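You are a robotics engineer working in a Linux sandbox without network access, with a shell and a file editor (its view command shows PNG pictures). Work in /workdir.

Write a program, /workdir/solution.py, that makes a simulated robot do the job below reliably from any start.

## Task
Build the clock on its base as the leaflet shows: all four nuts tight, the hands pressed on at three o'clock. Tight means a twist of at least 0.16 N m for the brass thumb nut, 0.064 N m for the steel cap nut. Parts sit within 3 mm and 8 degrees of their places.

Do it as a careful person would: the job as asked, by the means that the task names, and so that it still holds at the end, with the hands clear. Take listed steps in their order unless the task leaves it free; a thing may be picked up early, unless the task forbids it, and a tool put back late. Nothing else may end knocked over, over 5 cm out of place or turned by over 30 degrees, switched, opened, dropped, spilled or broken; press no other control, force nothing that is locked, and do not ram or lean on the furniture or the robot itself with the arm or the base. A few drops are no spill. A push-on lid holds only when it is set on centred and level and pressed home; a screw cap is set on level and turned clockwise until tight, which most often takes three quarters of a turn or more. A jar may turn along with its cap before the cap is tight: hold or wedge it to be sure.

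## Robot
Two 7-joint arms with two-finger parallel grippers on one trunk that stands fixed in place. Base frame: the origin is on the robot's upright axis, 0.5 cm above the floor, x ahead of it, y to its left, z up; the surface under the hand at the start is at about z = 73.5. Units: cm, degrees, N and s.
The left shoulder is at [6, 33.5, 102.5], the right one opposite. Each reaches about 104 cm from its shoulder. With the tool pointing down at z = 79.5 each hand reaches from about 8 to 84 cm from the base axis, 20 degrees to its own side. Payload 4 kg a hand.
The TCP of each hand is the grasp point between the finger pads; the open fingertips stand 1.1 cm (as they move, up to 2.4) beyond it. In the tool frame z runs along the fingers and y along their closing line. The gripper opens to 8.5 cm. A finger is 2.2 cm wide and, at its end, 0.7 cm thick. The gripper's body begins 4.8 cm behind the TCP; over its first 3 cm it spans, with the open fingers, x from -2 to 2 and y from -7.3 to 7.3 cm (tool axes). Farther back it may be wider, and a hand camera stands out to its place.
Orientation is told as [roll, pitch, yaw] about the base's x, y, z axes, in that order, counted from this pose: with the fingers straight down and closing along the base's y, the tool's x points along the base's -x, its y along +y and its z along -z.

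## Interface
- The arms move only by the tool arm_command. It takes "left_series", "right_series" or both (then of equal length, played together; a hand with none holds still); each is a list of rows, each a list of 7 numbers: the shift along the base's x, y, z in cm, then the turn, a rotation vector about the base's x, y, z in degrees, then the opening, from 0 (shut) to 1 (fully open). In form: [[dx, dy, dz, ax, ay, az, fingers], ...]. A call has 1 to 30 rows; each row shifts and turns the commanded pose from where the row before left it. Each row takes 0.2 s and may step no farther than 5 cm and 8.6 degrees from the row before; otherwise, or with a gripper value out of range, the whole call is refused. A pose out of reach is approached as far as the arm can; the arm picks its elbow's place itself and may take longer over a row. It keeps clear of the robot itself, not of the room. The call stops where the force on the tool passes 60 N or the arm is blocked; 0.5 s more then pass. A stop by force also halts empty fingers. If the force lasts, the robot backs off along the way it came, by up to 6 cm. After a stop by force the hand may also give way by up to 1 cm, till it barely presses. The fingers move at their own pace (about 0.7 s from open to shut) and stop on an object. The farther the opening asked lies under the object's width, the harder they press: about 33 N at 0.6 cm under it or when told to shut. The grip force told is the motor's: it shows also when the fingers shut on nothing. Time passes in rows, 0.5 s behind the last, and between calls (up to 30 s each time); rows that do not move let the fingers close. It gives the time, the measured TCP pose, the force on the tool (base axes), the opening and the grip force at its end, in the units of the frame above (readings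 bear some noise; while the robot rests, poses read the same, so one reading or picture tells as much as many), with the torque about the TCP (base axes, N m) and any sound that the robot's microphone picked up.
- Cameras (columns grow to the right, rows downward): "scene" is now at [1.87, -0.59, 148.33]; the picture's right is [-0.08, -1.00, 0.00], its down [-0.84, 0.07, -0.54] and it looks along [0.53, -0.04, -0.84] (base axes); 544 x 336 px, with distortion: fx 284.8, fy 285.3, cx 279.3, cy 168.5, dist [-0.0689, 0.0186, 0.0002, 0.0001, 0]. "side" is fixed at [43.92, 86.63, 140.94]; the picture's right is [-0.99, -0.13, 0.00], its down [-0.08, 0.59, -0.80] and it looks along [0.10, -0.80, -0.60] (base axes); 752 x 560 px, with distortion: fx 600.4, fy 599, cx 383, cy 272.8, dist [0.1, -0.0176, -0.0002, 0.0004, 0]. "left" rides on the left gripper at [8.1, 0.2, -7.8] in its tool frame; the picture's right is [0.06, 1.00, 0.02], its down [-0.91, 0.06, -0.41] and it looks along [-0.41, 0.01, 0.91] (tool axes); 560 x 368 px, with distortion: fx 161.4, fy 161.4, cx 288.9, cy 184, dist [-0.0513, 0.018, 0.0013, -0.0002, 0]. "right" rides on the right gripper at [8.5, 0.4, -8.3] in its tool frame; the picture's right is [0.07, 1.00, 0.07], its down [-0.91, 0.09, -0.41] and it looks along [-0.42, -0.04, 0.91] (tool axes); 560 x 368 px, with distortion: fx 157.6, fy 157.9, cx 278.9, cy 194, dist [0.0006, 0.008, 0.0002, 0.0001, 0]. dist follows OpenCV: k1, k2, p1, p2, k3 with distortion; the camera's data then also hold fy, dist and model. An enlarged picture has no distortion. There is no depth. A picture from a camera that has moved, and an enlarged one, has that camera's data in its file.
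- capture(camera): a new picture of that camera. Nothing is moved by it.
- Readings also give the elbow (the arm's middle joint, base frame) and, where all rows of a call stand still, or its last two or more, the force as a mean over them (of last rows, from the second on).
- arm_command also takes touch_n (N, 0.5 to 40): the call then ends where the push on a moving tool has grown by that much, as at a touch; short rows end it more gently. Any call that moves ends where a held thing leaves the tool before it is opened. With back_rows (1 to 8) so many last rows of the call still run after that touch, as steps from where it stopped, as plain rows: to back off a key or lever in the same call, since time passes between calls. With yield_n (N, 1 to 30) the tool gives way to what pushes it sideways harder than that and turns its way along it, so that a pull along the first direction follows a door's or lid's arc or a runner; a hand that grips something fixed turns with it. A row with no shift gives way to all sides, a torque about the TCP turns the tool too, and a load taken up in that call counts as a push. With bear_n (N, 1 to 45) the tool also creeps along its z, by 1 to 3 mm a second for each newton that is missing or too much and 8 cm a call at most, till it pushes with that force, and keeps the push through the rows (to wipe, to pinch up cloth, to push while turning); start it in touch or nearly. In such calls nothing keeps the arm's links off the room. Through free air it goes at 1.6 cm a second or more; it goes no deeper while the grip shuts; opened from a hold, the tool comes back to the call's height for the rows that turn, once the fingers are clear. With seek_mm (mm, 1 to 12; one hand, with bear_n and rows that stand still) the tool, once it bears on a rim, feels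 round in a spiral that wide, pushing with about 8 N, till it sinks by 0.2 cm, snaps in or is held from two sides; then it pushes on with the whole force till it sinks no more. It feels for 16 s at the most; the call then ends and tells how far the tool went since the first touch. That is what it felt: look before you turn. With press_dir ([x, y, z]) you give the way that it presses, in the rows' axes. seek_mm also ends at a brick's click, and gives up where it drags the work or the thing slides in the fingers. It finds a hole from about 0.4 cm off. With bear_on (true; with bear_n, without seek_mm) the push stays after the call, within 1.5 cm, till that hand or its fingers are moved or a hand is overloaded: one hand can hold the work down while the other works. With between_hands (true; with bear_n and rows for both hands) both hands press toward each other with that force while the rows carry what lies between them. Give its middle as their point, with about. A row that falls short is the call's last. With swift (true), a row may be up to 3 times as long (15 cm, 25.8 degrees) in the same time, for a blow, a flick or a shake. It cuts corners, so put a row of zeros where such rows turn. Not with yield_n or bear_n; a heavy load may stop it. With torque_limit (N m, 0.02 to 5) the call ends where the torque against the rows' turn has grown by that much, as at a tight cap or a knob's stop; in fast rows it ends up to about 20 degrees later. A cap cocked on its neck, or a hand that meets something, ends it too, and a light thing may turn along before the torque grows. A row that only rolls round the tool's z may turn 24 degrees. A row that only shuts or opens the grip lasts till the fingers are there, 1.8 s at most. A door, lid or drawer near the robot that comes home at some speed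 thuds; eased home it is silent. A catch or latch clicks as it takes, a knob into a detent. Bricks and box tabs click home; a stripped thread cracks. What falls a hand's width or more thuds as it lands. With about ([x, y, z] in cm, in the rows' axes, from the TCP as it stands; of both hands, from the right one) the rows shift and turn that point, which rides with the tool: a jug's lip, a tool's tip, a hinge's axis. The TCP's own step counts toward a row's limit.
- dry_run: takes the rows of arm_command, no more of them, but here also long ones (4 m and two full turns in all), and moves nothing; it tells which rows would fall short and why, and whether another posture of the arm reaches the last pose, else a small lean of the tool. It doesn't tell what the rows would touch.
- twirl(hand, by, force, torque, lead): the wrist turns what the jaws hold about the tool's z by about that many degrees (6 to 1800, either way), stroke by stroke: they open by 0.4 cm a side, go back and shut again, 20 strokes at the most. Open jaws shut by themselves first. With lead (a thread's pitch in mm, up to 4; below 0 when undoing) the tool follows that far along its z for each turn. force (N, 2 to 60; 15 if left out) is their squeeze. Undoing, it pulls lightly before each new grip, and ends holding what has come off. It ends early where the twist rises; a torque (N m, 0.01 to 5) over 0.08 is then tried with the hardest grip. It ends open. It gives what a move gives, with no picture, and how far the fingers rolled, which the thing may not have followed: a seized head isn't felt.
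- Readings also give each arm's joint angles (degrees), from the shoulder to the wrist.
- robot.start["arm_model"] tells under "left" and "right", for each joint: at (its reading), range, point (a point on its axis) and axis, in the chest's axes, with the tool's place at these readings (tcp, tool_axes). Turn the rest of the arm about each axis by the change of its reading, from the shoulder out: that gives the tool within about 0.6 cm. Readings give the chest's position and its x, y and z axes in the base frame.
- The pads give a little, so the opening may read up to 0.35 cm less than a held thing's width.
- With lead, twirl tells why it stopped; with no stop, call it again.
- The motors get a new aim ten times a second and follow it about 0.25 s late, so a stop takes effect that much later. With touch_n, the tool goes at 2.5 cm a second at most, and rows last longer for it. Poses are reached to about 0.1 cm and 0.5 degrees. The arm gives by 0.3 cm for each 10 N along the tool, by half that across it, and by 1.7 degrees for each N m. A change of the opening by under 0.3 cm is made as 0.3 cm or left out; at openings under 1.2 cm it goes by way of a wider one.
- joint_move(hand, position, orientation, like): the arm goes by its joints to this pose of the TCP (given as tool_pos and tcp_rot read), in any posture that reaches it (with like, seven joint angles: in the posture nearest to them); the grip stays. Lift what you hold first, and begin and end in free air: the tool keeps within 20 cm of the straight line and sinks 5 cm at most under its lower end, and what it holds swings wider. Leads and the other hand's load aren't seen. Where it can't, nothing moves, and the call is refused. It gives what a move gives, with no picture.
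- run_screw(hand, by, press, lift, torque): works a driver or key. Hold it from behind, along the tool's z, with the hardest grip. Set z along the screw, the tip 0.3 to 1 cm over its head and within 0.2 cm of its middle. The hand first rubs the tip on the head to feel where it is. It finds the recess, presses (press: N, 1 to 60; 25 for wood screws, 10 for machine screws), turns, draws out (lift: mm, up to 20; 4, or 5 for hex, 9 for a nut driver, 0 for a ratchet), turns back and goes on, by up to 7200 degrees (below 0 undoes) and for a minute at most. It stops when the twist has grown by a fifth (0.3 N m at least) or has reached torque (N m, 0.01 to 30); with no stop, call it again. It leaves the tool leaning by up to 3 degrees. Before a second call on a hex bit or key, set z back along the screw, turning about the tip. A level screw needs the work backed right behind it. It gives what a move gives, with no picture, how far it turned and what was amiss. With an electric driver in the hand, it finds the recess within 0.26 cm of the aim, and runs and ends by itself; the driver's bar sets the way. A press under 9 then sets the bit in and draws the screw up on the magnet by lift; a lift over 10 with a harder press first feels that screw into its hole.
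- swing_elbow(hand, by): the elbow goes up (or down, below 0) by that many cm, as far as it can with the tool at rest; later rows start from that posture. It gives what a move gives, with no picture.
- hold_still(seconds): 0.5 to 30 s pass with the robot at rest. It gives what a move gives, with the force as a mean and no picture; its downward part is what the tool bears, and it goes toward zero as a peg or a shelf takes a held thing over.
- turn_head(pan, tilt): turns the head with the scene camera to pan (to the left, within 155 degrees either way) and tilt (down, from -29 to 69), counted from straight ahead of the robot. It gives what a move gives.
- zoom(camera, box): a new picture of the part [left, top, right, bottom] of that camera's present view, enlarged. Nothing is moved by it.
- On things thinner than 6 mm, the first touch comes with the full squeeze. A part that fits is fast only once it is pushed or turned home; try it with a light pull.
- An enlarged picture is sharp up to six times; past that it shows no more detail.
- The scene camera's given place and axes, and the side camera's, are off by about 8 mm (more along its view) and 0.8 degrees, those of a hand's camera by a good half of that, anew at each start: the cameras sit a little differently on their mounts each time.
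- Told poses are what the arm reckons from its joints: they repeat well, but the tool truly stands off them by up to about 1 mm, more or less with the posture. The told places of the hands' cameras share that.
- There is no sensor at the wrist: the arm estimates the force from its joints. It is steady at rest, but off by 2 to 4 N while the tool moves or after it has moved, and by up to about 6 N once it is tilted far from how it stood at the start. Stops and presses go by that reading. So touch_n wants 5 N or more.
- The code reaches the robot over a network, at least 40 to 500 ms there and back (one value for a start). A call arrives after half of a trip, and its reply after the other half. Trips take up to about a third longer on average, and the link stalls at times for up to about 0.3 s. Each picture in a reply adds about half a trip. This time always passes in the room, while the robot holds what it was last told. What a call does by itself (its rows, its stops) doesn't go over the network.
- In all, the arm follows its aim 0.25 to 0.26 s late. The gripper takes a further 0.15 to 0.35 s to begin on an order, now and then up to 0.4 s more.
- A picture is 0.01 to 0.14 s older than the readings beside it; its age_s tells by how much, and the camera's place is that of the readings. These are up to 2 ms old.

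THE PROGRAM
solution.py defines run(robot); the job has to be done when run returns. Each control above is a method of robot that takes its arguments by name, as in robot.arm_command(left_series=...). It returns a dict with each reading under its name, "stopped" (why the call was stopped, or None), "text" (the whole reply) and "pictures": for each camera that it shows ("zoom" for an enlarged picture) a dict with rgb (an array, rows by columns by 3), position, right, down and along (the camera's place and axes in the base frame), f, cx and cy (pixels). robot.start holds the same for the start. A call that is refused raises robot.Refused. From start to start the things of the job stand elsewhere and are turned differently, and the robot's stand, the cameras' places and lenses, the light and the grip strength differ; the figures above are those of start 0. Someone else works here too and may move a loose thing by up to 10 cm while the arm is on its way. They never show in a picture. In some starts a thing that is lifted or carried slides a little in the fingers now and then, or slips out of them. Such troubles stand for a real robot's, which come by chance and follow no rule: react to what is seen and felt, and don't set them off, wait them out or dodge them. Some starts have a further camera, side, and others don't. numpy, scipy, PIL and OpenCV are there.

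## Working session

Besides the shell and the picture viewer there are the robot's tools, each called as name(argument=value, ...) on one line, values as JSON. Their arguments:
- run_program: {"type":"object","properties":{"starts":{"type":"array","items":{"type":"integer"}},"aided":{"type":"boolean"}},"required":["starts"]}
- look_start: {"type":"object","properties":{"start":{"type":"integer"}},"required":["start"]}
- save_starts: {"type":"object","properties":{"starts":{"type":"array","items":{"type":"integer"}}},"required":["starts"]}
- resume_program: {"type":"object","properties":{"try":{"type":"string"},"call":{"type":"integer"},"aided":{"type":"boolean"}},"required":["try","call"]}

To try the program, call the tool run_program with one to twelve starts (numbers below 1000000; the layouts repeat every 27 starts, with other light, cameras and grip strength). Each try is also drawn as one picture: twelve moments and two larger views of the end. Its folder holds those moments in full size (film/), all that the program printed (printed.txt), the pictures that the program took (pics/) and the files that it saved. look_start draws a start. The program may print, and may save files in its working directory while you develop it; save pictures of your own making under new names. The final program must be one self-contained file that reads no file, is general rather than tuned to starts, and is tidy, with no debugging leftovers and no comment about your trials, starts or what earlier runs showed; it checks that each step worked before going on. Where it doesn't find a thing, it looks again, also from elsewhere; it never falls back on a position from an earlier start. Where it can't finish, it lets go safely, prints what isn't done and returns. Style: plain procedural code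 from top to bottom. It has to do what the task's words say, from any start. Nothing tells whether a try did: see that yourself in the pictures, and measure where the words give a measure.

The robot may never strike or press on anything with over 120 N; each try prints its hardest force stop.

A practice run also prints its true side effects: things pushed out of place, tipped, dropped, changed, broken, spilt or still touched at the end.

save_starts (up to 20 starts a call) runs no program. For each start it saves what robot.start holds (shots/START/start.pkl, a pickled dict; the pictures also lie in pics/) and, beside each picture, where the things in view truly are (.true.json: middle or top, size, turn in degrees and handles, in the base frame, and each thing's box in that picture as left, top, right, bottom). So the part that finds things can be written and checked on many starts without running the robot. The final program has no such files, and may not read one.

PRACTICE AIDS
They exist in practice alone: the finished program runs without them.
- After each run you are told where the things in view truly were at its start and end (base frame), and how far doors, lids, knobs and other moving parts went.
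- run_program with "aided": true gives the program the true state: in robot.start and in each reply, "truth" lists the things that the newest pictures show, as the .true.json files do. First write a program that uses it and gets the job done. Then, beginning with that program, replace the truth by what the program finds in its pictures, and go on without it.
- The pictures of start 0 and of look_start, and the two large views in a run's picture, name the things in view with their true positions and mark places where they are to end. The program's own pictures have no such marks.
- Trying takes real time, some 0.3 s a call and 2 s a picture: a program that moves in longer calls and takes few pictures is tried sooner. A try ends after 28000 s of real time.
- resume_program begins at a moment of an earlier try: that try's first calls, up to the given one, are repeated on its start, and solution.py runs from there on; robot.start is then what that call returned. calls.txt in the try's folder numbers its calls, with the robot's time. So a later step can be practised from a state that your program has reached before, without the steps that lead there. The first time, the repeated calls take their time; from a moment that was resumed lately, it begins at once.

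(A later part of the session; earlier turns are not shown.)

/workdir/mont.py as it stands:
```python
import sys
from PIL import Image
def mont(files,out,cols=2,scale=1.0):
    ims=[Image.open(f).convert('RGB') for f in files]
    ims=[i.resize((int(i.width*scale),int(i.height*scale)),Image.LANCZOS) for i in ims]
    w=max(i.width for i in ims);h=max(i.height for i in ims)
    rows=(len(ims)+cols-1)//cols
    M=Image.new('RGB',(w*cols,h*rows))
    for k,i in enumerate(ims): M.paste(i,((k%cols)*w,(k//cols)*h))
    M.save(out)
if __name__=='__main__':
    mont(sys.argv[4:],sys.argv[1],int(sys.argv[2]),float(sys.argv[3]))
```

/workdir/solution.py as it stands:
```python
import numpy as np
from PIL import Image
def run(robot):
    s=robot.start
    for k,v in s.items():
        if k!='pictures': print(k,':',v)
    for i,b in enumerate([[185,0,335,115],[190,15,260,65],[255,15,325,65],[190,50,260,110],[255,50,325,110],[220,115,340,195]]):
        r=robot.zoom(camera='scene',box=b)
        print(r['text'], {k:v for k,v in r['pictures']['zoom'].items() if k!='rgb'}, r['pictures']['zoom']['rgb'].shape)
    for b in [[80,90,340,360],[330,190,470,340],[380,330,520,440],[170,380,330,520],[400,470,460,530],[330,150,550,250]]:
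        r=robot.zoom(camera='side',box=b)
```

View /tmp/a.png

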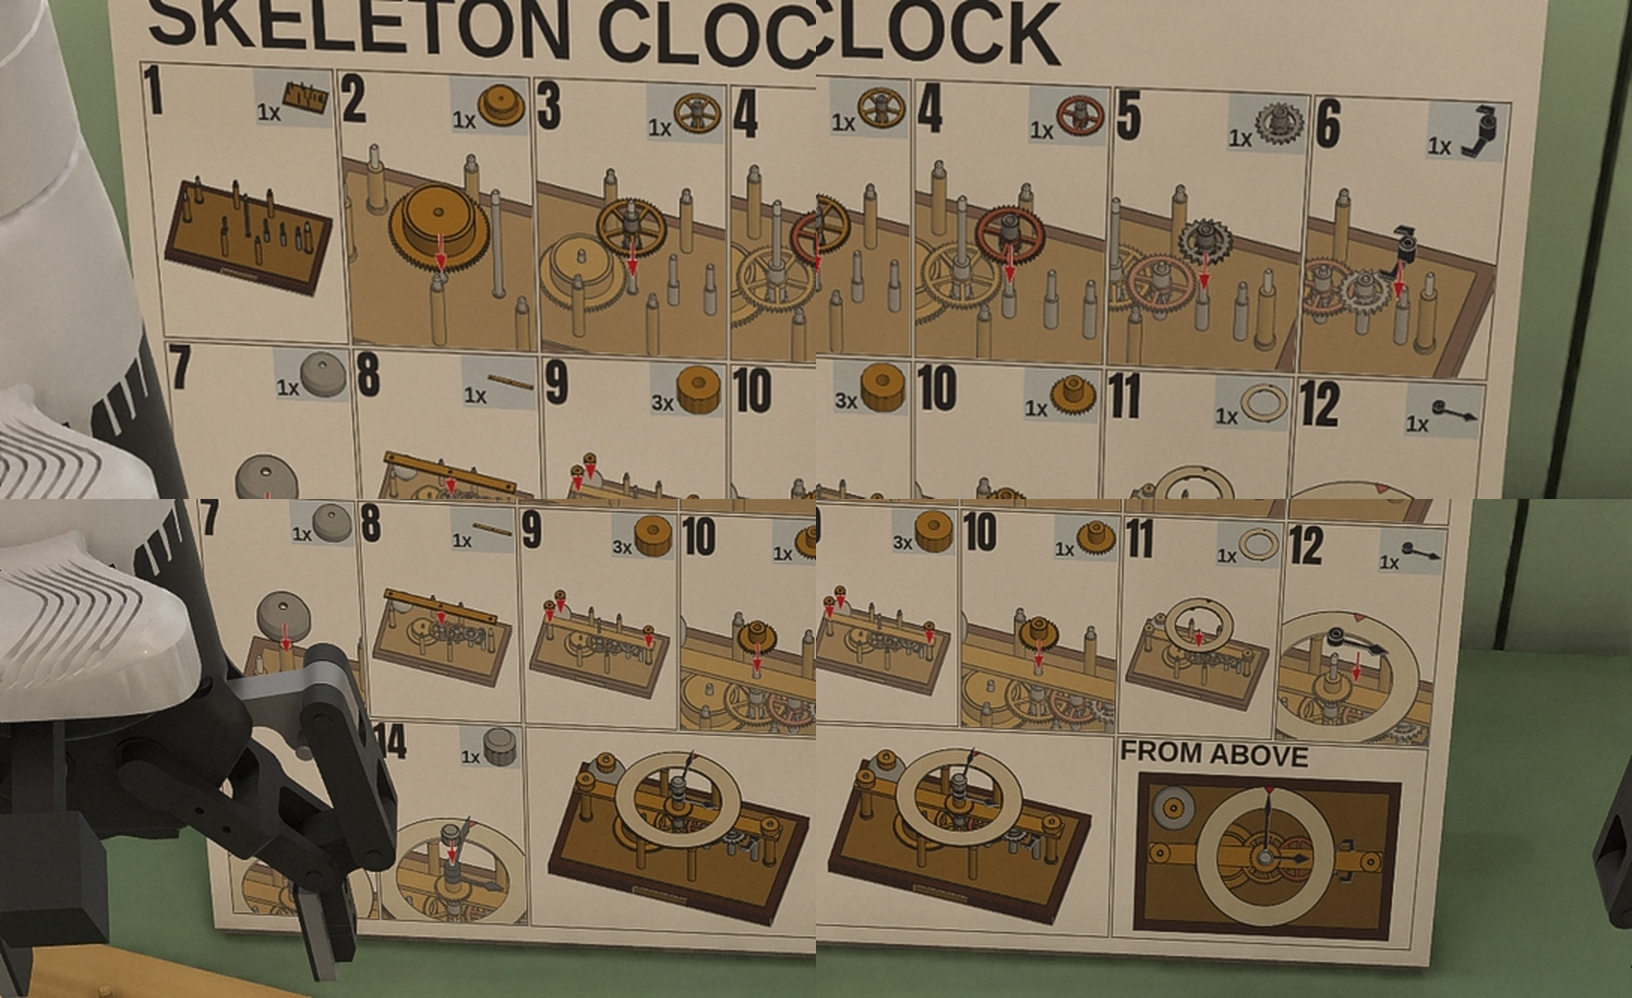

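View /tmp/b.png

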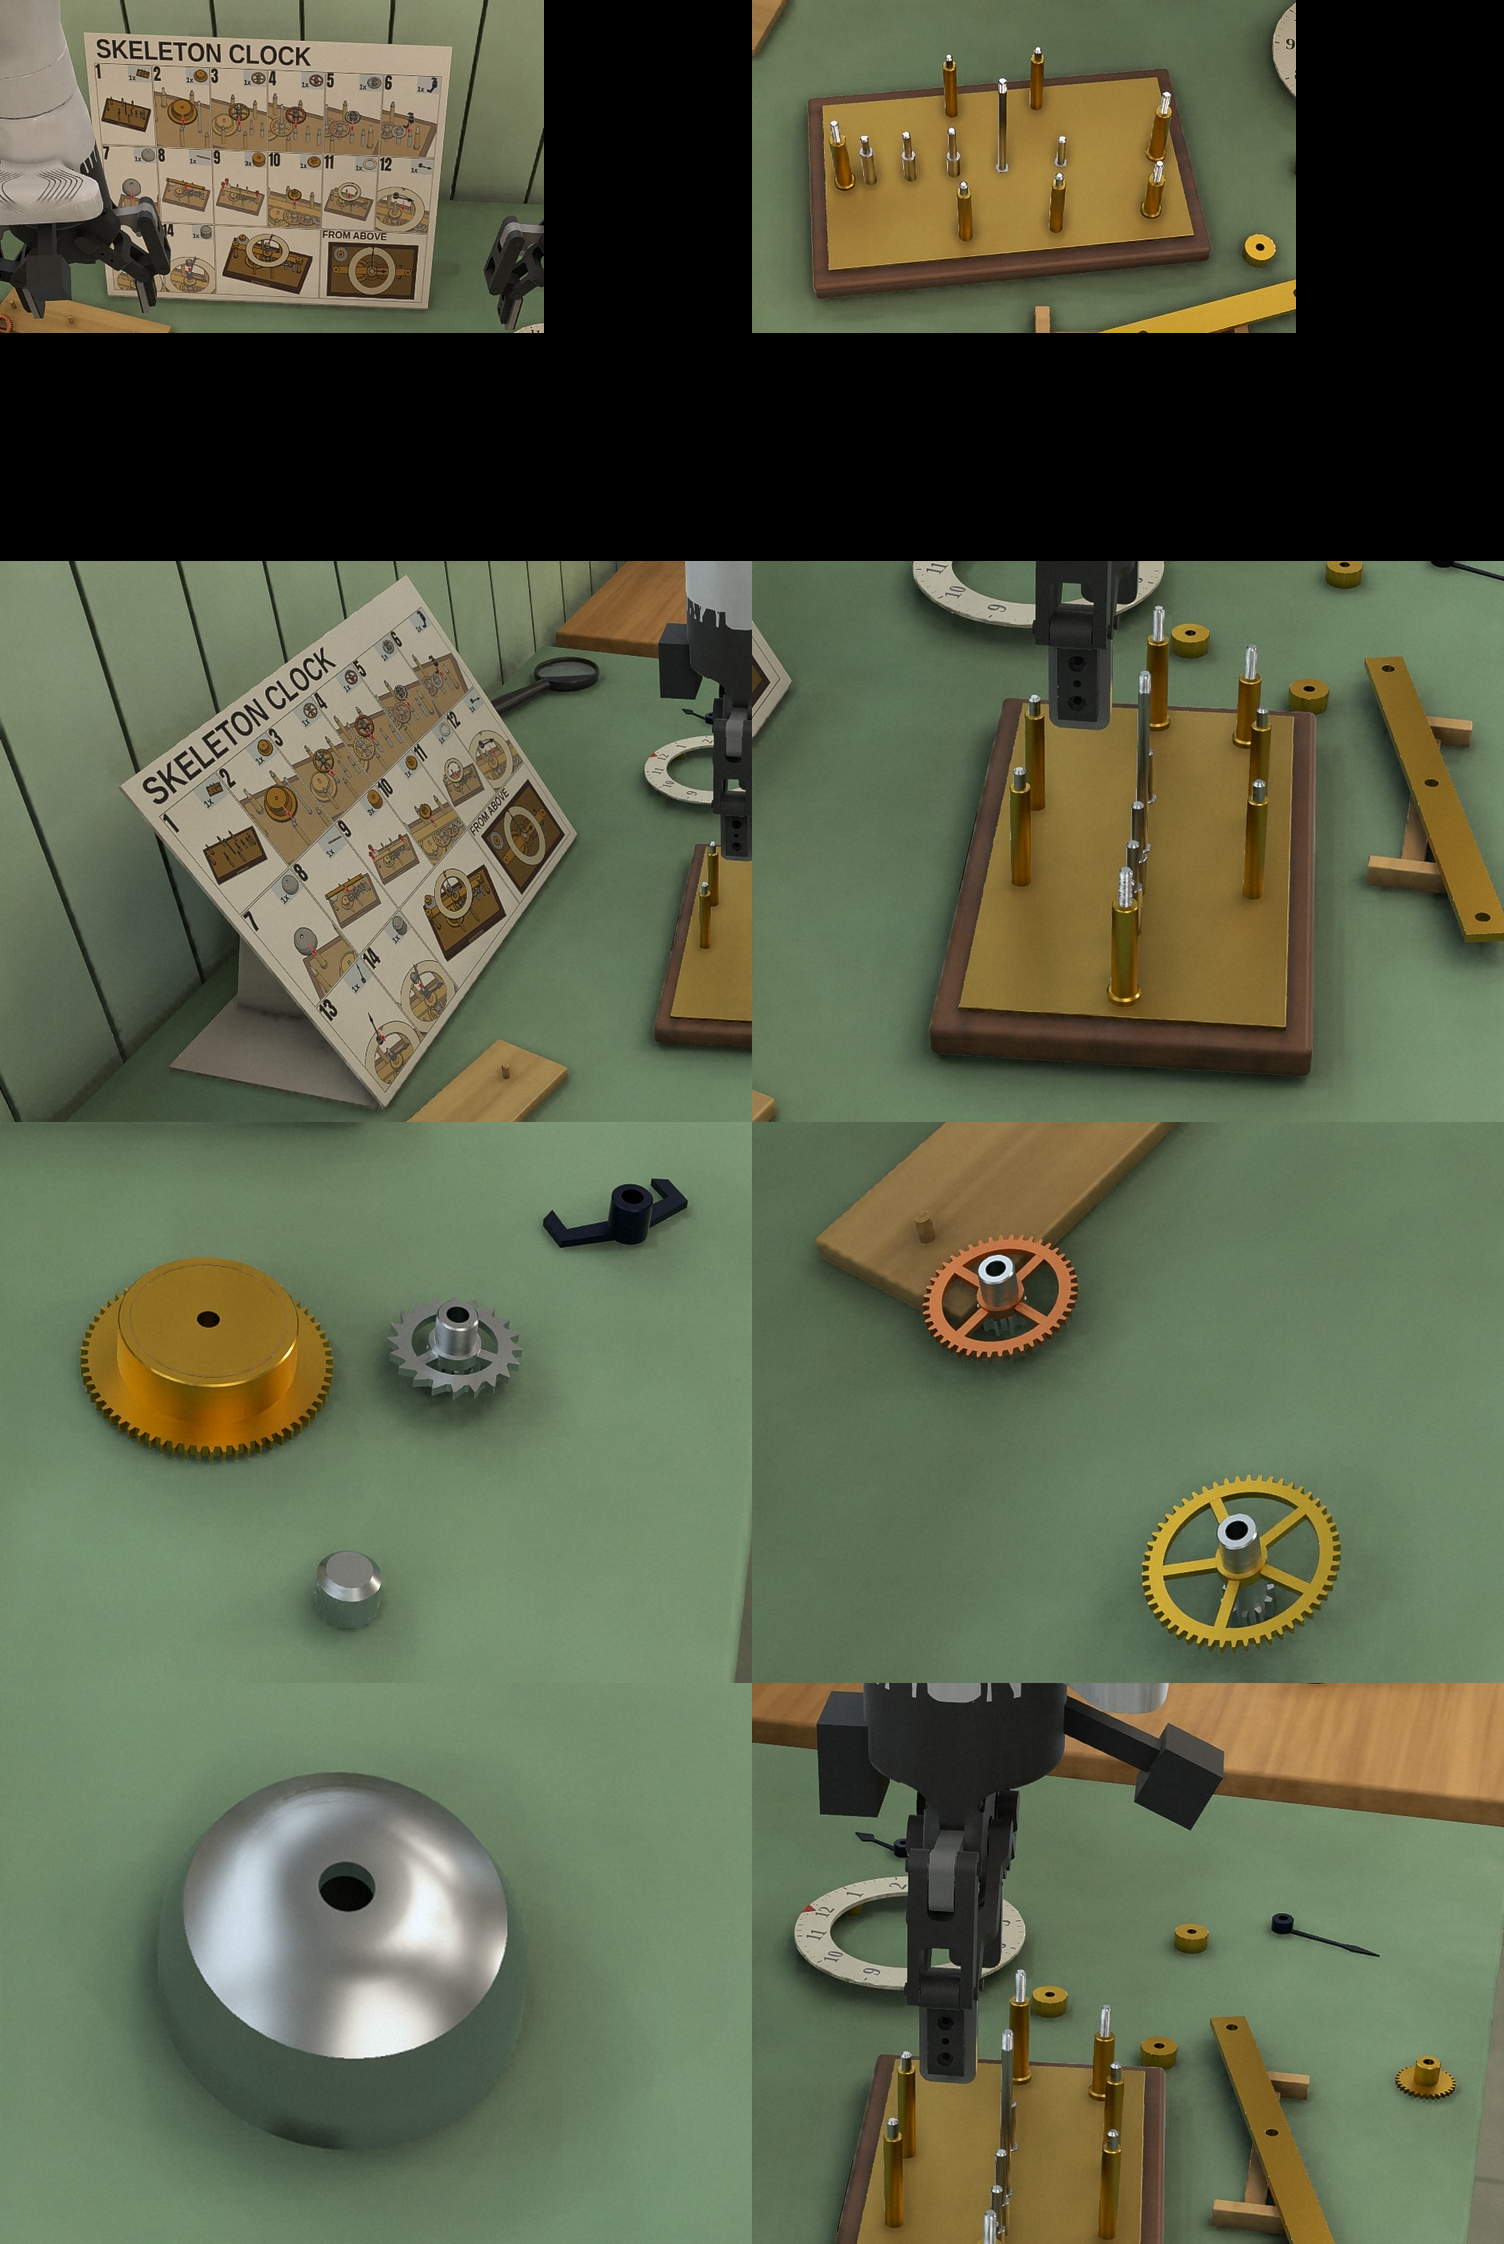

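```bash
cd /workdir; ls shots/0 shots/0/pics; python3 mont.py /tmp/a.png 3 1.0 $(for i in 1 2 3 4 5 6 7 8 9 10 11 12; do echo shots/$i/pics/000_scene.png; done)
python3 - <<'E'
import json,pickle
for i in range(14):
    t={}
    for c in ['scene','left','right','side']:
        try:
            for th in json.load(open(f'shots/{i}/pics/000_{c}.true.json'))['things']:
                t[(th['name'],tuple(th['centre']))]=th
        except Exception as e: pass
    s=pickle.load(open(f'shots/{i}/start.pkl','rb'))
    print(i,len(t),s['left_tool_pos'],s['right_tool_pos'],s['head pan, tilt'],{k:(v['rgb'].shape[:2],v['f']) for k,v in s['pictures'].items()})
    print('   ','; '.join(f"{k[0].split()[-2][:3]}{k[0].split()[-1][:4]} {th['centre'][0]:.0f},{th['centre'][1]:.0f},{th['foot_top_z'][0]} y{th['yaw']:.0f}"+(f" T{th['tilt']}" if th['tilt'] else '') for k,th in t.items()))
E
```

```text
shots/0:
pics
start.pkl

shots/0/pics:
000_left.json
000_left.png
000_left.true.json
000_right.json
000_right.png
000_right.true.json
000_scene.json
000_scene.png
000_scene.true.json
000_side.json
000_side.png
000_side.true.json
0 16 [52.37, 14.57, 99.4] [47.82, -25.81, 99.67] [-4.5, 57.6] {'scene': ((336, 544), 284.8), 'right': ((368, 560), 157.6), 'left': ((368, 560), 161.4), 'side': ((560, 752), 600.4)}
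    clobase 52,-5,73.5 y92; sprbarr 48,21,73.5 y-146; cenwhee 63,44,73.5 y162; thiwhee 74,34,73.4 y156 T4; escwhee 40,20,73.5 y160; blaanch 35,13,73.5 y121; brabrid 38,-14,74.7 y102; clobell 44,42,73.5 y-99; houwhee 28,-23,73.5 y-80; diaring 62,-36,73.5 y-105; thunut 44,-23,73.5 y-113; thunut 52,-29,73.5 y-22; thunut 43,-38,73.5 y-46; houhand 66,-51,73.5 y-35; minhand 34,-40,73.5 y64; capnut 43,30,73.5 y51
1 16 [44.57, 31.12, 107.35] [52.3, -14.69, 101.54] [6.3, 50.9] {'scene': ((336, 544), 298.4), 'right': ((368, 560), 199.0), 'left': ((368, 560), 180.8), 'side': ((560, 752), 621.1)}
    clobase 67,14,73.5 y-73; sprbarr 47,35,73.5 y-20; cenwhee 62,54,74.5 y-122; thiwhee 45,14,73.5 y112; escwhee 54,51,73.5 y1; blaanch 85,21,73.5 y101; brabrid 52,9,74.7 y-73; clobell 58,-22,73.5 y19; houwhee 46,2,73.5 y26; diaring 76,-18,73.5 y-68; thunut 76,51,73.5 y-56; thunut 51,-20,73.5 y-109; thunut 62,-29,73.5 y-129; houhand 56,-28,73.5 y113; minhand 90,-28,73.5 y-114; capnut 46,43,73.5 y-105
2 16 [45.42, 6.88, 106.48] [48.11, -44.13, 99.13] [-3.3, 47.6] {'scene': ((336, 544), 268.3), 'right': ((368, 560), 184.7), 'left': ((368, 560), 181.7), 'side': ((560, 752), 749.3)}
    clobase 74,-15,74.2 y-86; sprbarr 60,24,74.2 y56; cenwhee 79,10,75.2 y23; thiwhee 90,22,74.2 y-35; escwhee 78,22,75.2 y6; blaanch 60,-27,74.2 y-47; brabrid 54,-12,75.4 y71; clobell 58,9,74.2 y88; houwhee 70,10,74.2 y-32; diaring 76,-40,74.2 y-95; thunut 61,-42,74.2 y-59; thunut 67,39,74.2 y104; thunut 52,-31,74.2 y47; houhand 58,-53,74.2 y17; minhand 77,-52,74.2 y-85; capnut 54,-34,74.2 y127
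3 16 [43.65, 14.31, 105.1] [47.35, -26.75, 108.4] [-4.0, 49.2] {'scene': ((336, 544), 299.9), 'right': ((368, 560), 188.4), 'left': ((368, 560), 219.6), 'side': ((560, 752), 608.4)}
    clobase 74,-4,73.8 y-103; sprbarr 59,15,73.8 y145; cenwhee 73,42,73.8 y51; thiwhee 74,26,74.8 y46; escwhee 83,34,73.8 y44; blaanch 49,-34,73.8 y-52; brabrid 55,-4,75.0 y94; clobell 55,28,73.8 y154; houwhee 46,-29,73.8 y153; diaring 67,-34,73.8 y-91; thunut 55,42,73.8 y23; thunut 54,-29,73.8 y-72; thunut 50,-16,73.8 y-67; houhand 52,-42,73.8 y-31; minhand 65,-55,73.8 y-95; capnut 48,1,73.8 y-166
4 16 [43.62, 42.28, 106.57] [37.4, -3.79, 109.87] [10.3, 50.3] {'scene': ((336, 544), 253.3), 'right': ((368, 560), 168.6), 'left': ((368, 560), 170.5), 'side': ((560, 752), 756.8)}
    clobase 65,19,74.5 y-78; sprbarr 54,42,74.5 y-163; cenwhee 75,54,74.5 y98; thiwhee 45,45,74.5 y-114; escwhee 77,39,74.5 y171; blaanch 58,-0,74.5 y77; brabrid 52,20,75.7 y-83; clobell 51,-8,74.5 y-153; houwhee 44,22,74.5 y128; diaring 77,-6,74.5 y17; thunut 48,8,74.5 y-19; thunut 40,53,74.5 y-71; thunut 57,-7,74.5 y138; houhand 57,-14,74.5 y-4; minhand 63,-23,74.5 y-25; capnut 55,59,74.5 y-47
5 16 [43.46, 14.98, 106.19] [47.18, -26.96, 106.02] [-2.9, 49.1] {'scene': ((336, 544), 258.0), 'right': ((368, 560), 171.7), 'left': ((368, 560), 198.1), 'side': ((560, 752), 749.3)}
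    clobase 78,-10,74.9 y-112; sprbarr 62,20,74.9 y-16; cenwhee 88,19,74.9 y13; thiwhee 66,32,74.9 y170; escwhee 58,28,74.9 y-75; blaanch 54,-38,74.9 y95; brabrid 54,-9,76.1 y81; clobell 71,19,74.9 y69; houwhee 75,37,74.9 y176; diaring 73,-36,74.9 y-85; thunut 55,-27,74.9 y-35; thunut 50,-28,74.9 y106; thunut 60,-47,74.9 y-30; houhand 62,-38,74.9 y84; minhand 46,-49,74.9 y67; capnut 55,8,74.9 y-86
6 16 [48.19, 40.17, 103.93] [52.92, -12.42, 99.06] [20.8, 46.7] {'scene': ((336, 544), 260.8), 'right': ((368, 560), 188.0), 'left': ((368, 560), 171.3), 'side': ((560, 752), 756.2)}
    clobase 66,13,73.3 y-68; sprbarr 50,36,73.3 y-55; cenwhee 62,42,74.3 y-180; thiwhee 61,35,74.3 y-150; escwhee 69,54,73.3 y-92; blaanch 56,62,73.3 y-40; brabrid 47,10,74.5 y96; clobell 43,51,73.3 y-114; houwhee 55,-18,73.3 y61; diaring 80,-13,73.3 y-86; thunut 63,-9,73.3 y24; thunut 63,-18,73.3 y-65; thunut 38,42,73.3 y66; houhand 62,-32,73.3 y31; minhand 79,-28,73.3 y-154; capnut 49,-15,73.3 y-98
7 16 [48.69, 34.85, 104.21] [51.42, -17.7, 98.26] [9.8, 48.4] {'scene': ((336, 544), 237.5), 'right': ((368, 560), 171.2), 'left': ((368, 560), 178.5), 'side': ((560, 752), 623.1)}
    clobase 73,15,73.1 y-64; sprbarr 42,55,73.1 y177; cenwhee 65,56,74.1 y175; thiwhee 76,51,73.1 y-149; escwhee 56,53,73.1 y14; blaanch 65,-22,73.1 y116; brabrid 57,10,74.3 y108; clobell 51,28,73.1 y169; houwhee 68,-15,73.1 y30; diaring 84,-13,73.1 y-39; thunut 55,36,73.1 y-83; thunut 47,44,73.1 y-57; thunut 66,-2,73.1 y-167; houhand 64,-29,73.1 y-64; minhand 90,-32,73.1 y11; capnut 67,-7,73.1 y125
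8 16 [47.87, 25.77, 108.96] [44.75, -10.57, 109.36] [-4.1, 50.3] {'scene': ((336, 544), 278.5), 'right': ((368, 560), 205.7), 'left': ((368, 560), 237.7), 'side': ((560, 752), 464.6)}
    clobase 66,-2,74.2 y-68; sprbarr 47,-35,74.2 y17; cenwhee 51,36,74.2 y-140; thiwhee 77,40,74.2 y69; escwhee 68,43,74.2 y31; blaanch 57,-31,74.2 y42; brabrid 46,-1,75.4 y98; clobell 55,20,74.2 y167; houwhee 45,26,74.2 y-178; diaring 85,-26,74.2 y11; thunut 52,-22,74.2 y-70; thunut 62,-23,74.2 y-78; thunut 61,37,74.2 y84; houhand 54,-47,74.2 y98; minhand 70,-48,74.2 y47; capnut 78,12,74.2 y101
9 16 [51.2, 36.28, 101.7] [44.52, -11.52, 106.29] [16.9, 51.5] {'scene': ((336, 544), 260.8), 'right': ((368, 560), 185.1), 'left': ((368, 560), 170.2), 'side': ((560, 752), 625.1)}
    clobase 67,21,75.0 y-69; sprbarr 52,52,74.9 y55; cenwhee 61,58,75.9 y-172; thiwhee 76,41,74.9 y81; escwhee 76,59,74.9 y107; blaanch 60,2,74.9 y75; brabrid 53,16,76.1 y97; clobell 49,71,74.9 y149; houwhee 57,-8,74.9 y-157; diaring 72,-8,74.9 y-52; thunut 45,26,74.9 y-102; thunut 47,32,74.9 y-18; thunut 54,-21,74.9 y138; houhand 54,-30,74.9 y-161; minhand 74,-20,74.9 y-63; capnut 59,5,74.9 y115
10 16 [52.72, 13.04, 99.75] [55.25, -39.6, 102.13] [-3.0, 49.6] {'scene': ((336, 544), 287.1), 'right': ((368, 560), 272.0), 'left': ((368, 560), 184.8), 'side': ((560, 752), 630.2)}
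    clobase 71,-6,73.7 y-83; sprbarr 69,46,73.7 y-135; cenwhee 88,25,73.7 y-53; thiwhee 76,18,74.7 y113; escwhee 66,39,73.7 y144; blaanch 54,-40,73.7 y-33; brabrid 49,-6,74.9 y-84; clobell 62,22,73.7 y50; houwhee 55,34,73.7 y130; diaring 68,-35,73.7 y-69; thunut 47,-20,73.7 y-171; thunut 54,-30,73.7 y-84; thunut 44,-35,73.7 y-82; houhand 44,-52,73.7 y-170; minhand 66,-48,73.7 y68; capnut 52,10,73.7 y-159
11 16 [45.02, 9.21, 105.78] [45.53, -29.74, 107.9] [-8.3, 51.1] {'scene': ((336, 544), 250.4), 'right': ((368, 560), 185.0), 'left': ((368, 560), 203.9), 'side': ((560, 752), 588.4)}
    clobase 66,-10,74.0 y-103; sprbarr 75,38,74.0 y164; cenwhee 56,32,74.0 y134; thiwhee 66,17,75.0 y133; escwhee 49,18,74.0 y-82; blaanch 92,20,74.0 y117; brabrid 52,-7,75.2 y65; clobell 55,16,74.0 y-74; houwhee 44,-8,74.0 y-128; diaring 63,-34,74.0 y7; thunut 51,-33,74.0 y149; thunut 47,-30,74.0 y49; thunut 42,-40,74.0 y75; houhand 60,-49,74.0 y-101; minhand 52,-46,74.0 y-90; capnut 52,-27,74.0 y-178
12 16 [51.24, 18.07, 103.62] [42.87, -16.62, 106.31] [8.2, 50.4] {'scene': ((336, 544), 299.7), 'right': ((368, 560), 162.3), 'left': ((368, 560), 185.8), 'side': ((560, 752), 594.5)}
    clobase 67,9,74.3 y-79; sprbarr 47,36,74.3 y-1; cenwhee 58,33,74.3 y-133; thiwhee 72,32,74.2 y-111 T2; escwhee 63,44,75.3 y-133; blaanch 44,47,74.3 y-118; brabrid 52,12,75.5 y109; clobell 48,1,74.3 y-167; houwhee 53,46,74.3 y-178; diaring 73,-14,74.3 y-58; thunut 83,46,74.3 y-81; thunut 58,-13,74.3 y-68; thunut 56,-23,74.3 y-7; houhand 66,-31,74.3 y-124; minhand 87,-31,74.3 y115; capnut 55,-15,74.3 y-56
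13 16 [39.92, 22.8, 109.56] [44.36, -12.3, 109.36] [2.1, 51.2] {'scene': ((336, 544), 257.0), 'right': ((368, 560), 190.8), 'left': ((368, 560), 196.4), 'side': ((560, 752), 547.6)}
    clobase 69,4,74.6 y-98; sprbarr 63,25,74.6 y15; cenwhee 55,37,74.6 y-12; thiwhee 74,38,75.6 y-121; escwhee 54,27,74.6 y64; blaanch 51,-11,74.6 y164; brabrid 50,9,75.8 y82; clobell 54,-21,74.6 y140; houwhee 62,45,74.6 y22; diaring 73,-26,74.6 y-172; thunut 71,48,74.6 y-105; thunut 47,-18,74.6 y145; thunut 60,-30,74.6 y49; houhand 73,-40,74.6 y-10; minhand 44,-36,74.6 y-33; capnut 86,36,74.6 y-169
```

View /tmp/a.png

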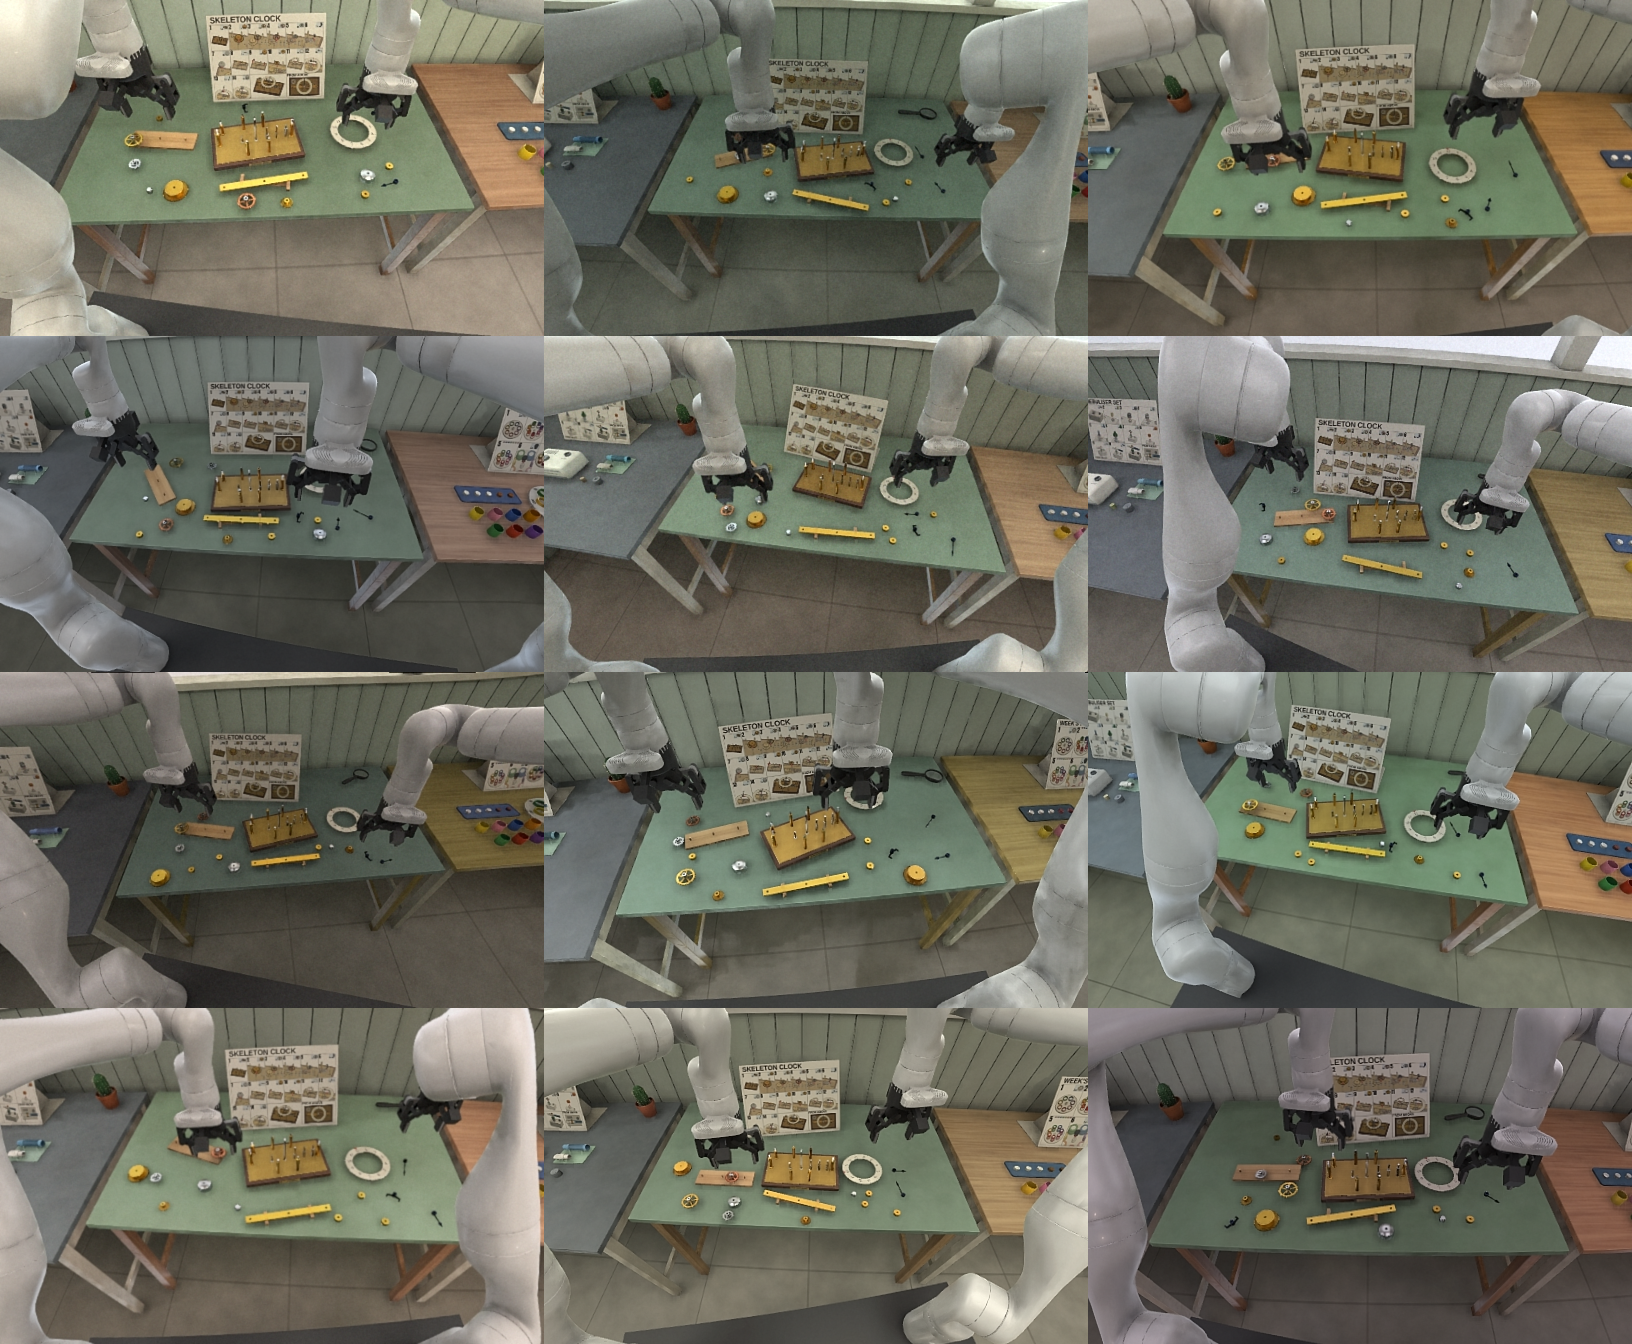

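```bash
cd /workdir; python3 - <<'E'
import json,collections
S=collections.defaultdict(set)
for i in range(14):
    for c in ['scene','left','right','side']:
        for th in json.load(open(f'shots/{i}/pics/000_{c}.true.json'))['things']:
            S[th['name']].add(tuple(th['size'])); S['keys'].add(tuple(th))
for k,v in S.items(): print(k,v)
E
mkdir -p dev; cat > dev/lib0.py <<'E'
import time, pickle
import numpy as np, cv2
from scipy.spatial.transform import Rotation as Rot
R0=np.diag([-1.,1.,-1.])
class S: pass
G=S(); G.log=[]
def init(robot):
    G.robot=robot; G.r=robot.start; G.open={h:min(1,robot.start[h+'_opening']/8.5) for h in ('left','right')}
def pose(h,r=None):
    r=r or G.r
    return np.array(r[h+'_tool_pos'],float), Rot.from_euler('xyz',r[h+'_tcp_rot'],degrees=True).as_matrix()
def rz(a): return Rot.from_euler('z',a,degrees=True).as_matrix()
def cmd(h,rows,**k):
    G.r=G.robot.arm_command(**{h+'_series':[[float(x) for x in r] for r in rows]},**k); return G.r
def go(h,p=None,yaw=None,op=None,R=None,step=4.0,still=0,**k):
    p0,Rm=pose(h)
    if op is not None: G.open[h]=op/8.5
    d=np.zeros(3) if p is None else np.array(p)-p0
    if yaw is not None: R=rz(yaw)
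    w=np.zeros(3) if R is None else Rot.from_matrix(R@Rm.T).as_rotvec(degrees=True)
    n=int(max(1,np.ceil(np.linalg.norm(d)/step),np.ceil(np.linalg.norm(w)/8)))
    rows=[[*(d/n),*(w/n),G.open[h]]]*n+[[0]*6+[G.open[h]]]*still
    for i in range(0,len(rows),30): r=cmd(h,rows[i:i+30],**k)
    return r
def show(h,tag=''):
    r=G.r
    print(tag,'t',r['time'],r[h+'_tool_pos'],r[h+'_tcp_rot'],'F',r[h+'_force'],'M',r[h+'_moment'],'op',r[h+'_opening'],r[h+'_grasp_force'],'stop:',r['stopped'])
def keep(tag,r):
    for c,p in r['pictures'].items():
        G.log.append(dict(tag=tag,cam=c,pic=dict(p),read={k:v for k,v in G.r.items() if k not in('pictures','truth','arm_model')},truth=r.get('truth')))
def save(): pickle.dump(G.log,open('log.pkl','wb'))
def project(pic,P):
    P=np.asarray(P,float)-pic['position']
    x=P@pic['right']/(P@pic['along']); y=P@pic['down']/(P@pic['along'])
    if 'dist' in pic:
        k1,k2,p1,p2,k3=pic['dist']; r2=x*x+y*y; k=1+k1*r2+k2*r2*r2+k3*r2**3
        x,y=x*k+2*p1*x*y+p2*(r2+2*x*x), y*k+p1*(r2+2*y*y)+2*p2*x*y
    return np.stack([pic['f']*x+pic['cx'],pic.get('fy',pic['f'])*y+pic['cy']],-1)
def zoom_at(cam,pic,P,half,tag=''):
    c=project(pic,P); d=(np.array(P)-pic['position'])@pic['along']; s=pic['f']*half/d
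    H,W=pic['rgb'].shape[:2]
    b=[max(0,c[0]-s*W/H),max(0,c[1]-s),min(W,c[0]+s*W/H),min(H,c[1]+s)]
    r=G.robot.zoom(camera=cam,box=[int(round(x)) for x in b]); keep(tag,r); return r['pictures']['zoom']
def cap(cam,tag=''):
    r=G.robot.capture(camera=cam); keep(tag,r); return r['pictures'][cam]
def truth(r=None):
    T={}
    for t in (r or G.robot.start)['truth']:
        n=t['name']; 
        while n in T: n+='+'
        T[n]=t
    return T
E
cat > dev/e1.py <<'E'
def run(robot):
    init(robot); T=truth()
    b=np.array(T['clock base']['centre'])
    t=time.time()
    r=go('left',[b[0]-2,b[1]+2,98],yaw=17); print(time.time()-t, r['text'], list(r['pictures']), list(r), type(r['pictures'])); t=time.time()
    r=robot.capture(camera='left'); print(time.time()-t, r['text'], list(r), {k:v for k,v in r['pictures']['left'].items() if k!='rgb'}); t=time.time()
    r=robot.hold_still(seconds=0.5); print(time.time()-t, r['text'], list(r)); t=time.time()
    r=robot.dry_run(left_series=[[0,0,0,0,0,-90,1],[50,0,0,0,0,0,1]]); print(time.time()-t, r); t=time.time()
    for k,(dx,dy,z,yaw) in enumerate([(-2,2,98,17),(-2,-6,92,17),(-2,8,92,17),(0,6,92,107),(0,-6,92,107),(0,0,94,180)]):
        go('left',[b[0]+dx,b[1]+dy,z],yaw=yaw,still=1); show('left',f'{b[0]+dx,b[1]+dy,z,yaw}'); print(G.r['left_joint angles'],time.time()-t); t=time.time()
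        p=cap('left',f'base{k}')
        z=zoom_at('left',p,[b[0],b[1],82],8,f'basez{k}')
        print(time.time()-t); t=time.time()
    go('left',[50,30,100],yaw=90)
    p=cap('scene','scene')
    for q in ([0,0],[3,-9],[-3,9]):
        zoom_at('scene',p,[b[0]+q[0],b[1]+q[1],80],9,'scenez')
    for bx in ([205,10,295,70],[245,10,335,70],[205,50,295,105],[245,50,335,105]):
        keep('leaf',robot.zoom(camera='scene',box=bx))
    save()
E
cat dev/lib0.py dev/e1.py > solution.py
```

```text
clock base {(29.0, 17.5, 12.6)}
keys {('name', 'centre', 'size', 'yaw', 'tilt', 'foot_top_z'), ('name', 'centre', 'size', 'yaw', 'tilt', 'foot_top_z', 'box')}
spring barrel {(7.3, 7.3, 2.0)}
centre wheel {(5.7, 5.7, 4.0)}
copper third wheel {(4.9, 4.9, 2.6)}
steel escape wheel {(3.5, 3.5, 2.4)}
black anchor {(2.2, 4.7, 1.5)}
brass bridge {(26.2, 2.2, 0.5)}
clock bell {(4.8, 4.8, 2.1)}
small hour wheel {(3.3, 3.3, 1.6)}
dial ring {(15.6, 15.6, 1.5)}
brass thumb nut {(2.3, 2.3, 1.1)}
short hour hand {(5.8, 1.5, 0.9)}
long minute hand {(1.5, 7.9, 0.9)}
steel cap nut {(1.8, 1.8, 1.4)}
```

run_program(starts=[1], aided=true)

```text
start 1: the program ran to its end; ended at 16 s after 31 calls; force stops 0; side effects: none; picture: runs/003_start1/film.png
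truly, at the start (base frame, cm): clock base middle [67.3, 13.9, 79.7], turned -73.0 degrees; spring barrel middle [46.7, 35.1, 74.5], turned -20.0 degrees; centre wheel middle [62.4, 53.8, 76.5], turned -122.0 degrees; copper third wheel middle [45.1, 13.5, 74.8], turned 112.0 degrees; steel escape wheel middle [54.5, 51.0, 74.7], turned 1.0 degrees; black anchor middle [84.6, 20.7, 74.2], turned 101.0 degrees; brass bridge middle [52.0, 9.2, 74.9], turned -73.0 degrees; clock bell middle [57.8, -21.6, 74.5], turned 19.0 degrees; small hour wheel middle [46.3, 2.0, 74.3], turned 26.0 degrees; dial ring middle [75.9, -18.3, 74.2], turned -68.0 degrees; brass thumb nut middle [75.6, 50.6, 74.0], turned -56.0 degrees; brass thumb nut middle [51.0, -20.5, 74.0], turned -109.0 degrees; brass thumb nut middle [62.2, -28.9, 74.0], turned -129.0 degrees; short hour hand middle [55.9, -28.3, 73.9], turned 113.0 degrees; long minute hand middle [89.6, -27.6, 73.9], turned -114.0 degrees; steel cap nut middle [45.6, 42.8, 74.2], turned -105.0 degrees
truly, at the end (base frame, cm): clock base middle [67.3, 13.9, 79.7], turned -73.0 degrees; spring barrel middle [46.7, 35.1, 74.5], turned -20.0 degrees; centre wheel middle [62.4, 53.8, 76.5], turned -122.0 degrees; copper third wheel middle [45.1, 13.5, 74.8], turned 112.0 degrees; steel escape wheel middle [54.5, 51.0, 74.7], turned 1.0 degrees; black anchor middle [84.6, 20.7, 74.2], turned 101.0 degrees; brass bridge middle [52.0, 9.2, 74.9], turned -73.0 degrees; clock bell middle [57.8, -21.6, 74.5], turned 19.0 degrees; small hour wheel middle [46.3, 2.0, 74.3], turned 26.0 degrees; dial ring middle [75.9, -18.3, 74.2], turned -68.0 degrees; brass thumb nut middle [75.6, 50.6, 74.0], turned -56.0 degrees; brass thumb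 nut middle [51.0, -20.5, 74.0], turned -109.0 degrees; brass thumb nut middle [62.2, -28.9, 74.0], turned -129.0 degrees; short hour hand middle [55.9, -28.3, 73.9], turned 113.0 degrees; long minute hand middle [89.6, -27.6, 73.9], turned -114.0 degrees; steel cap nut middle [45.6, 42.8, 74.2], turned -105.0 degrees
, 1.6], 'yaw': 26.0, 'tilt': 0, 'foot_top_z': [73.5, 75.1]}, {'name': 'dial ring', 'centre': [75.9, -18.3, 74.2], 'size': [15.6, 15.6, 1.5], 'yaw': -68.0, 'tilt': 0, 'foot_top_z': [73.5, 75.0]}, {'name': 'brass thumb nut', 'centre': [75.6, 50.6, 74.0], 'size': [2.3, 2.3, 1.1], 'yaw': -56.0, 'tilt': 0, 'foot_top_z': [73.5, 74.6]}, {'name': 'brass thumb nut', 'centre': [51.0, -20.5, 74.0], 'size': [2.3, 2.3, 1.1], 'yaw': -109.0, 'tilt': 0, 'foot_top_z': [73.5, 74.6]}, {'name': 'brass thumb nut', 'centre': [62.2, -28.9, 74.0], 'size': [2.3, 2.3, 1.1], 'yaw': -129.0, 'tilt': 0, 'foot_top_z': [73.5, 74.6]}, {'name': 'short hour hand', 'centre': [55.9, -28.3, 73.9], 'size': [5.8, 1.5, 0.9], 'yaw': 113.0, 'tilt': 0, 'foot_top_z': [73.5, 74.4]}, {'name': 'long minute hand', 'centre': [89.6, -27.6, 73.9], 'size': [1.5, 7.9, 0.9], 'yaw': -114.0, 'tilt': 0, 'foot_top_z': [73.5, 74.4]}, {'name': 'steel cap nut', 'centre': [45.6, 42.8, 74.2], 'size': [1.8, 1.8, 1.4], 'yaw': -105.0, 'tilt': 0, 'foot_top_z': [73.5, 74.9]}], 'pictures': {}}
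(np.float64(65.3), np.float64(15.9), 98, 17) t 5.3 [63.49, 17.12, 98.74] [0.2, -0.3, 15.0] F [-1.1, -0.9, 0.0] M [0.16, -0.28, -0.13] op 8.53 0.0 stop: None
[41.6, 70.9, 111.0, 56.4, -84.3, 117.3, -175.1] 0.4879798889160156
0.9648785591125488
(np.float64(65.3), np.float64(7.9), 92, 17) t 6.6 [63.49, 16.45, 98.08] [0.1, -0.3, 15.1] F [-2.3, 0.3, 0.2] M [-0.1, -0.41, -0.05] op 8.53 0.1 stop: None
[42.0, 72.0, 112.1, 56.9, -85.8, 117.6, -175.7] 0.5193455219268799
0.7920949459075928
(np.float64(65.3), np.float64(21.9), 92, 17) t 8.5 [65.27, 21.96, 92.01] [-0.1, -0.1, 16.7] F [0.0, 0.3, -0.1] M [-0.08, -0.09, -0.04] op 8.53 0.0 stop: None
[39.4, 70.1, 95.4, 62.7, -74.5, 103.4, -170.6] 0.8284056186676025
0.8053624629974365
(np.float64(67.3), np.float64(19.9), 92, 107) t 10.4 [65.31, 21.73, 91.92] [-0.5, -0.1, 22.1] F [-1.6, 0.1, 0.3] M [-0.1, -0.24, -0.08] op 8.53 0.0 stop: None
[37.8, 78.6, 112.2, 62.8, -90.1, 114.8, -175.0] 0.8758063316345215
0.9368252754211426
(np.float64(67.3), np.float64(7.9), 92, 107) t 11.8 [65.32, 21.72, 91.92] [0.0, -0.2, 22.1] F [-2.1, 0.9, 0.7] M [-0.13, -0.4, -0.04] op 8.53 0.1 stop: None
[37.9, 78.6, 112.3, 62.5, -89.9, 114.7, -175.2] 0.5372695922851562
0.8211913108825684
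(np.float64(67.3), np.float64(13.9), 94, 180) t 13.1 [65.32, 21.72, 91.93] [0.0, -0.2, 22.1] F [-2.2, 0.8, 0.7] M [-0.1, -0.41, -0.03] op 8.53 0.0 stop: None
[37.9, 78.6, 112.4, 62.5, -89.9, 114.7, -175.2] 0.5511624813079834
0.7984585762023926
```

```bash
cd /workdir; ls runs/002*; cat runs/002*/printed.txt | cut -c1-1200; cat runs/002*/calls.txt | cut -c1-150 | head -20
```

```text
ls: cannot access 'runs/002*': No such file or directory
cat: 'runs/002*/printed.txt': No such file or directory
cat: 'runs/002*/calls.txt': No such file or directory
```

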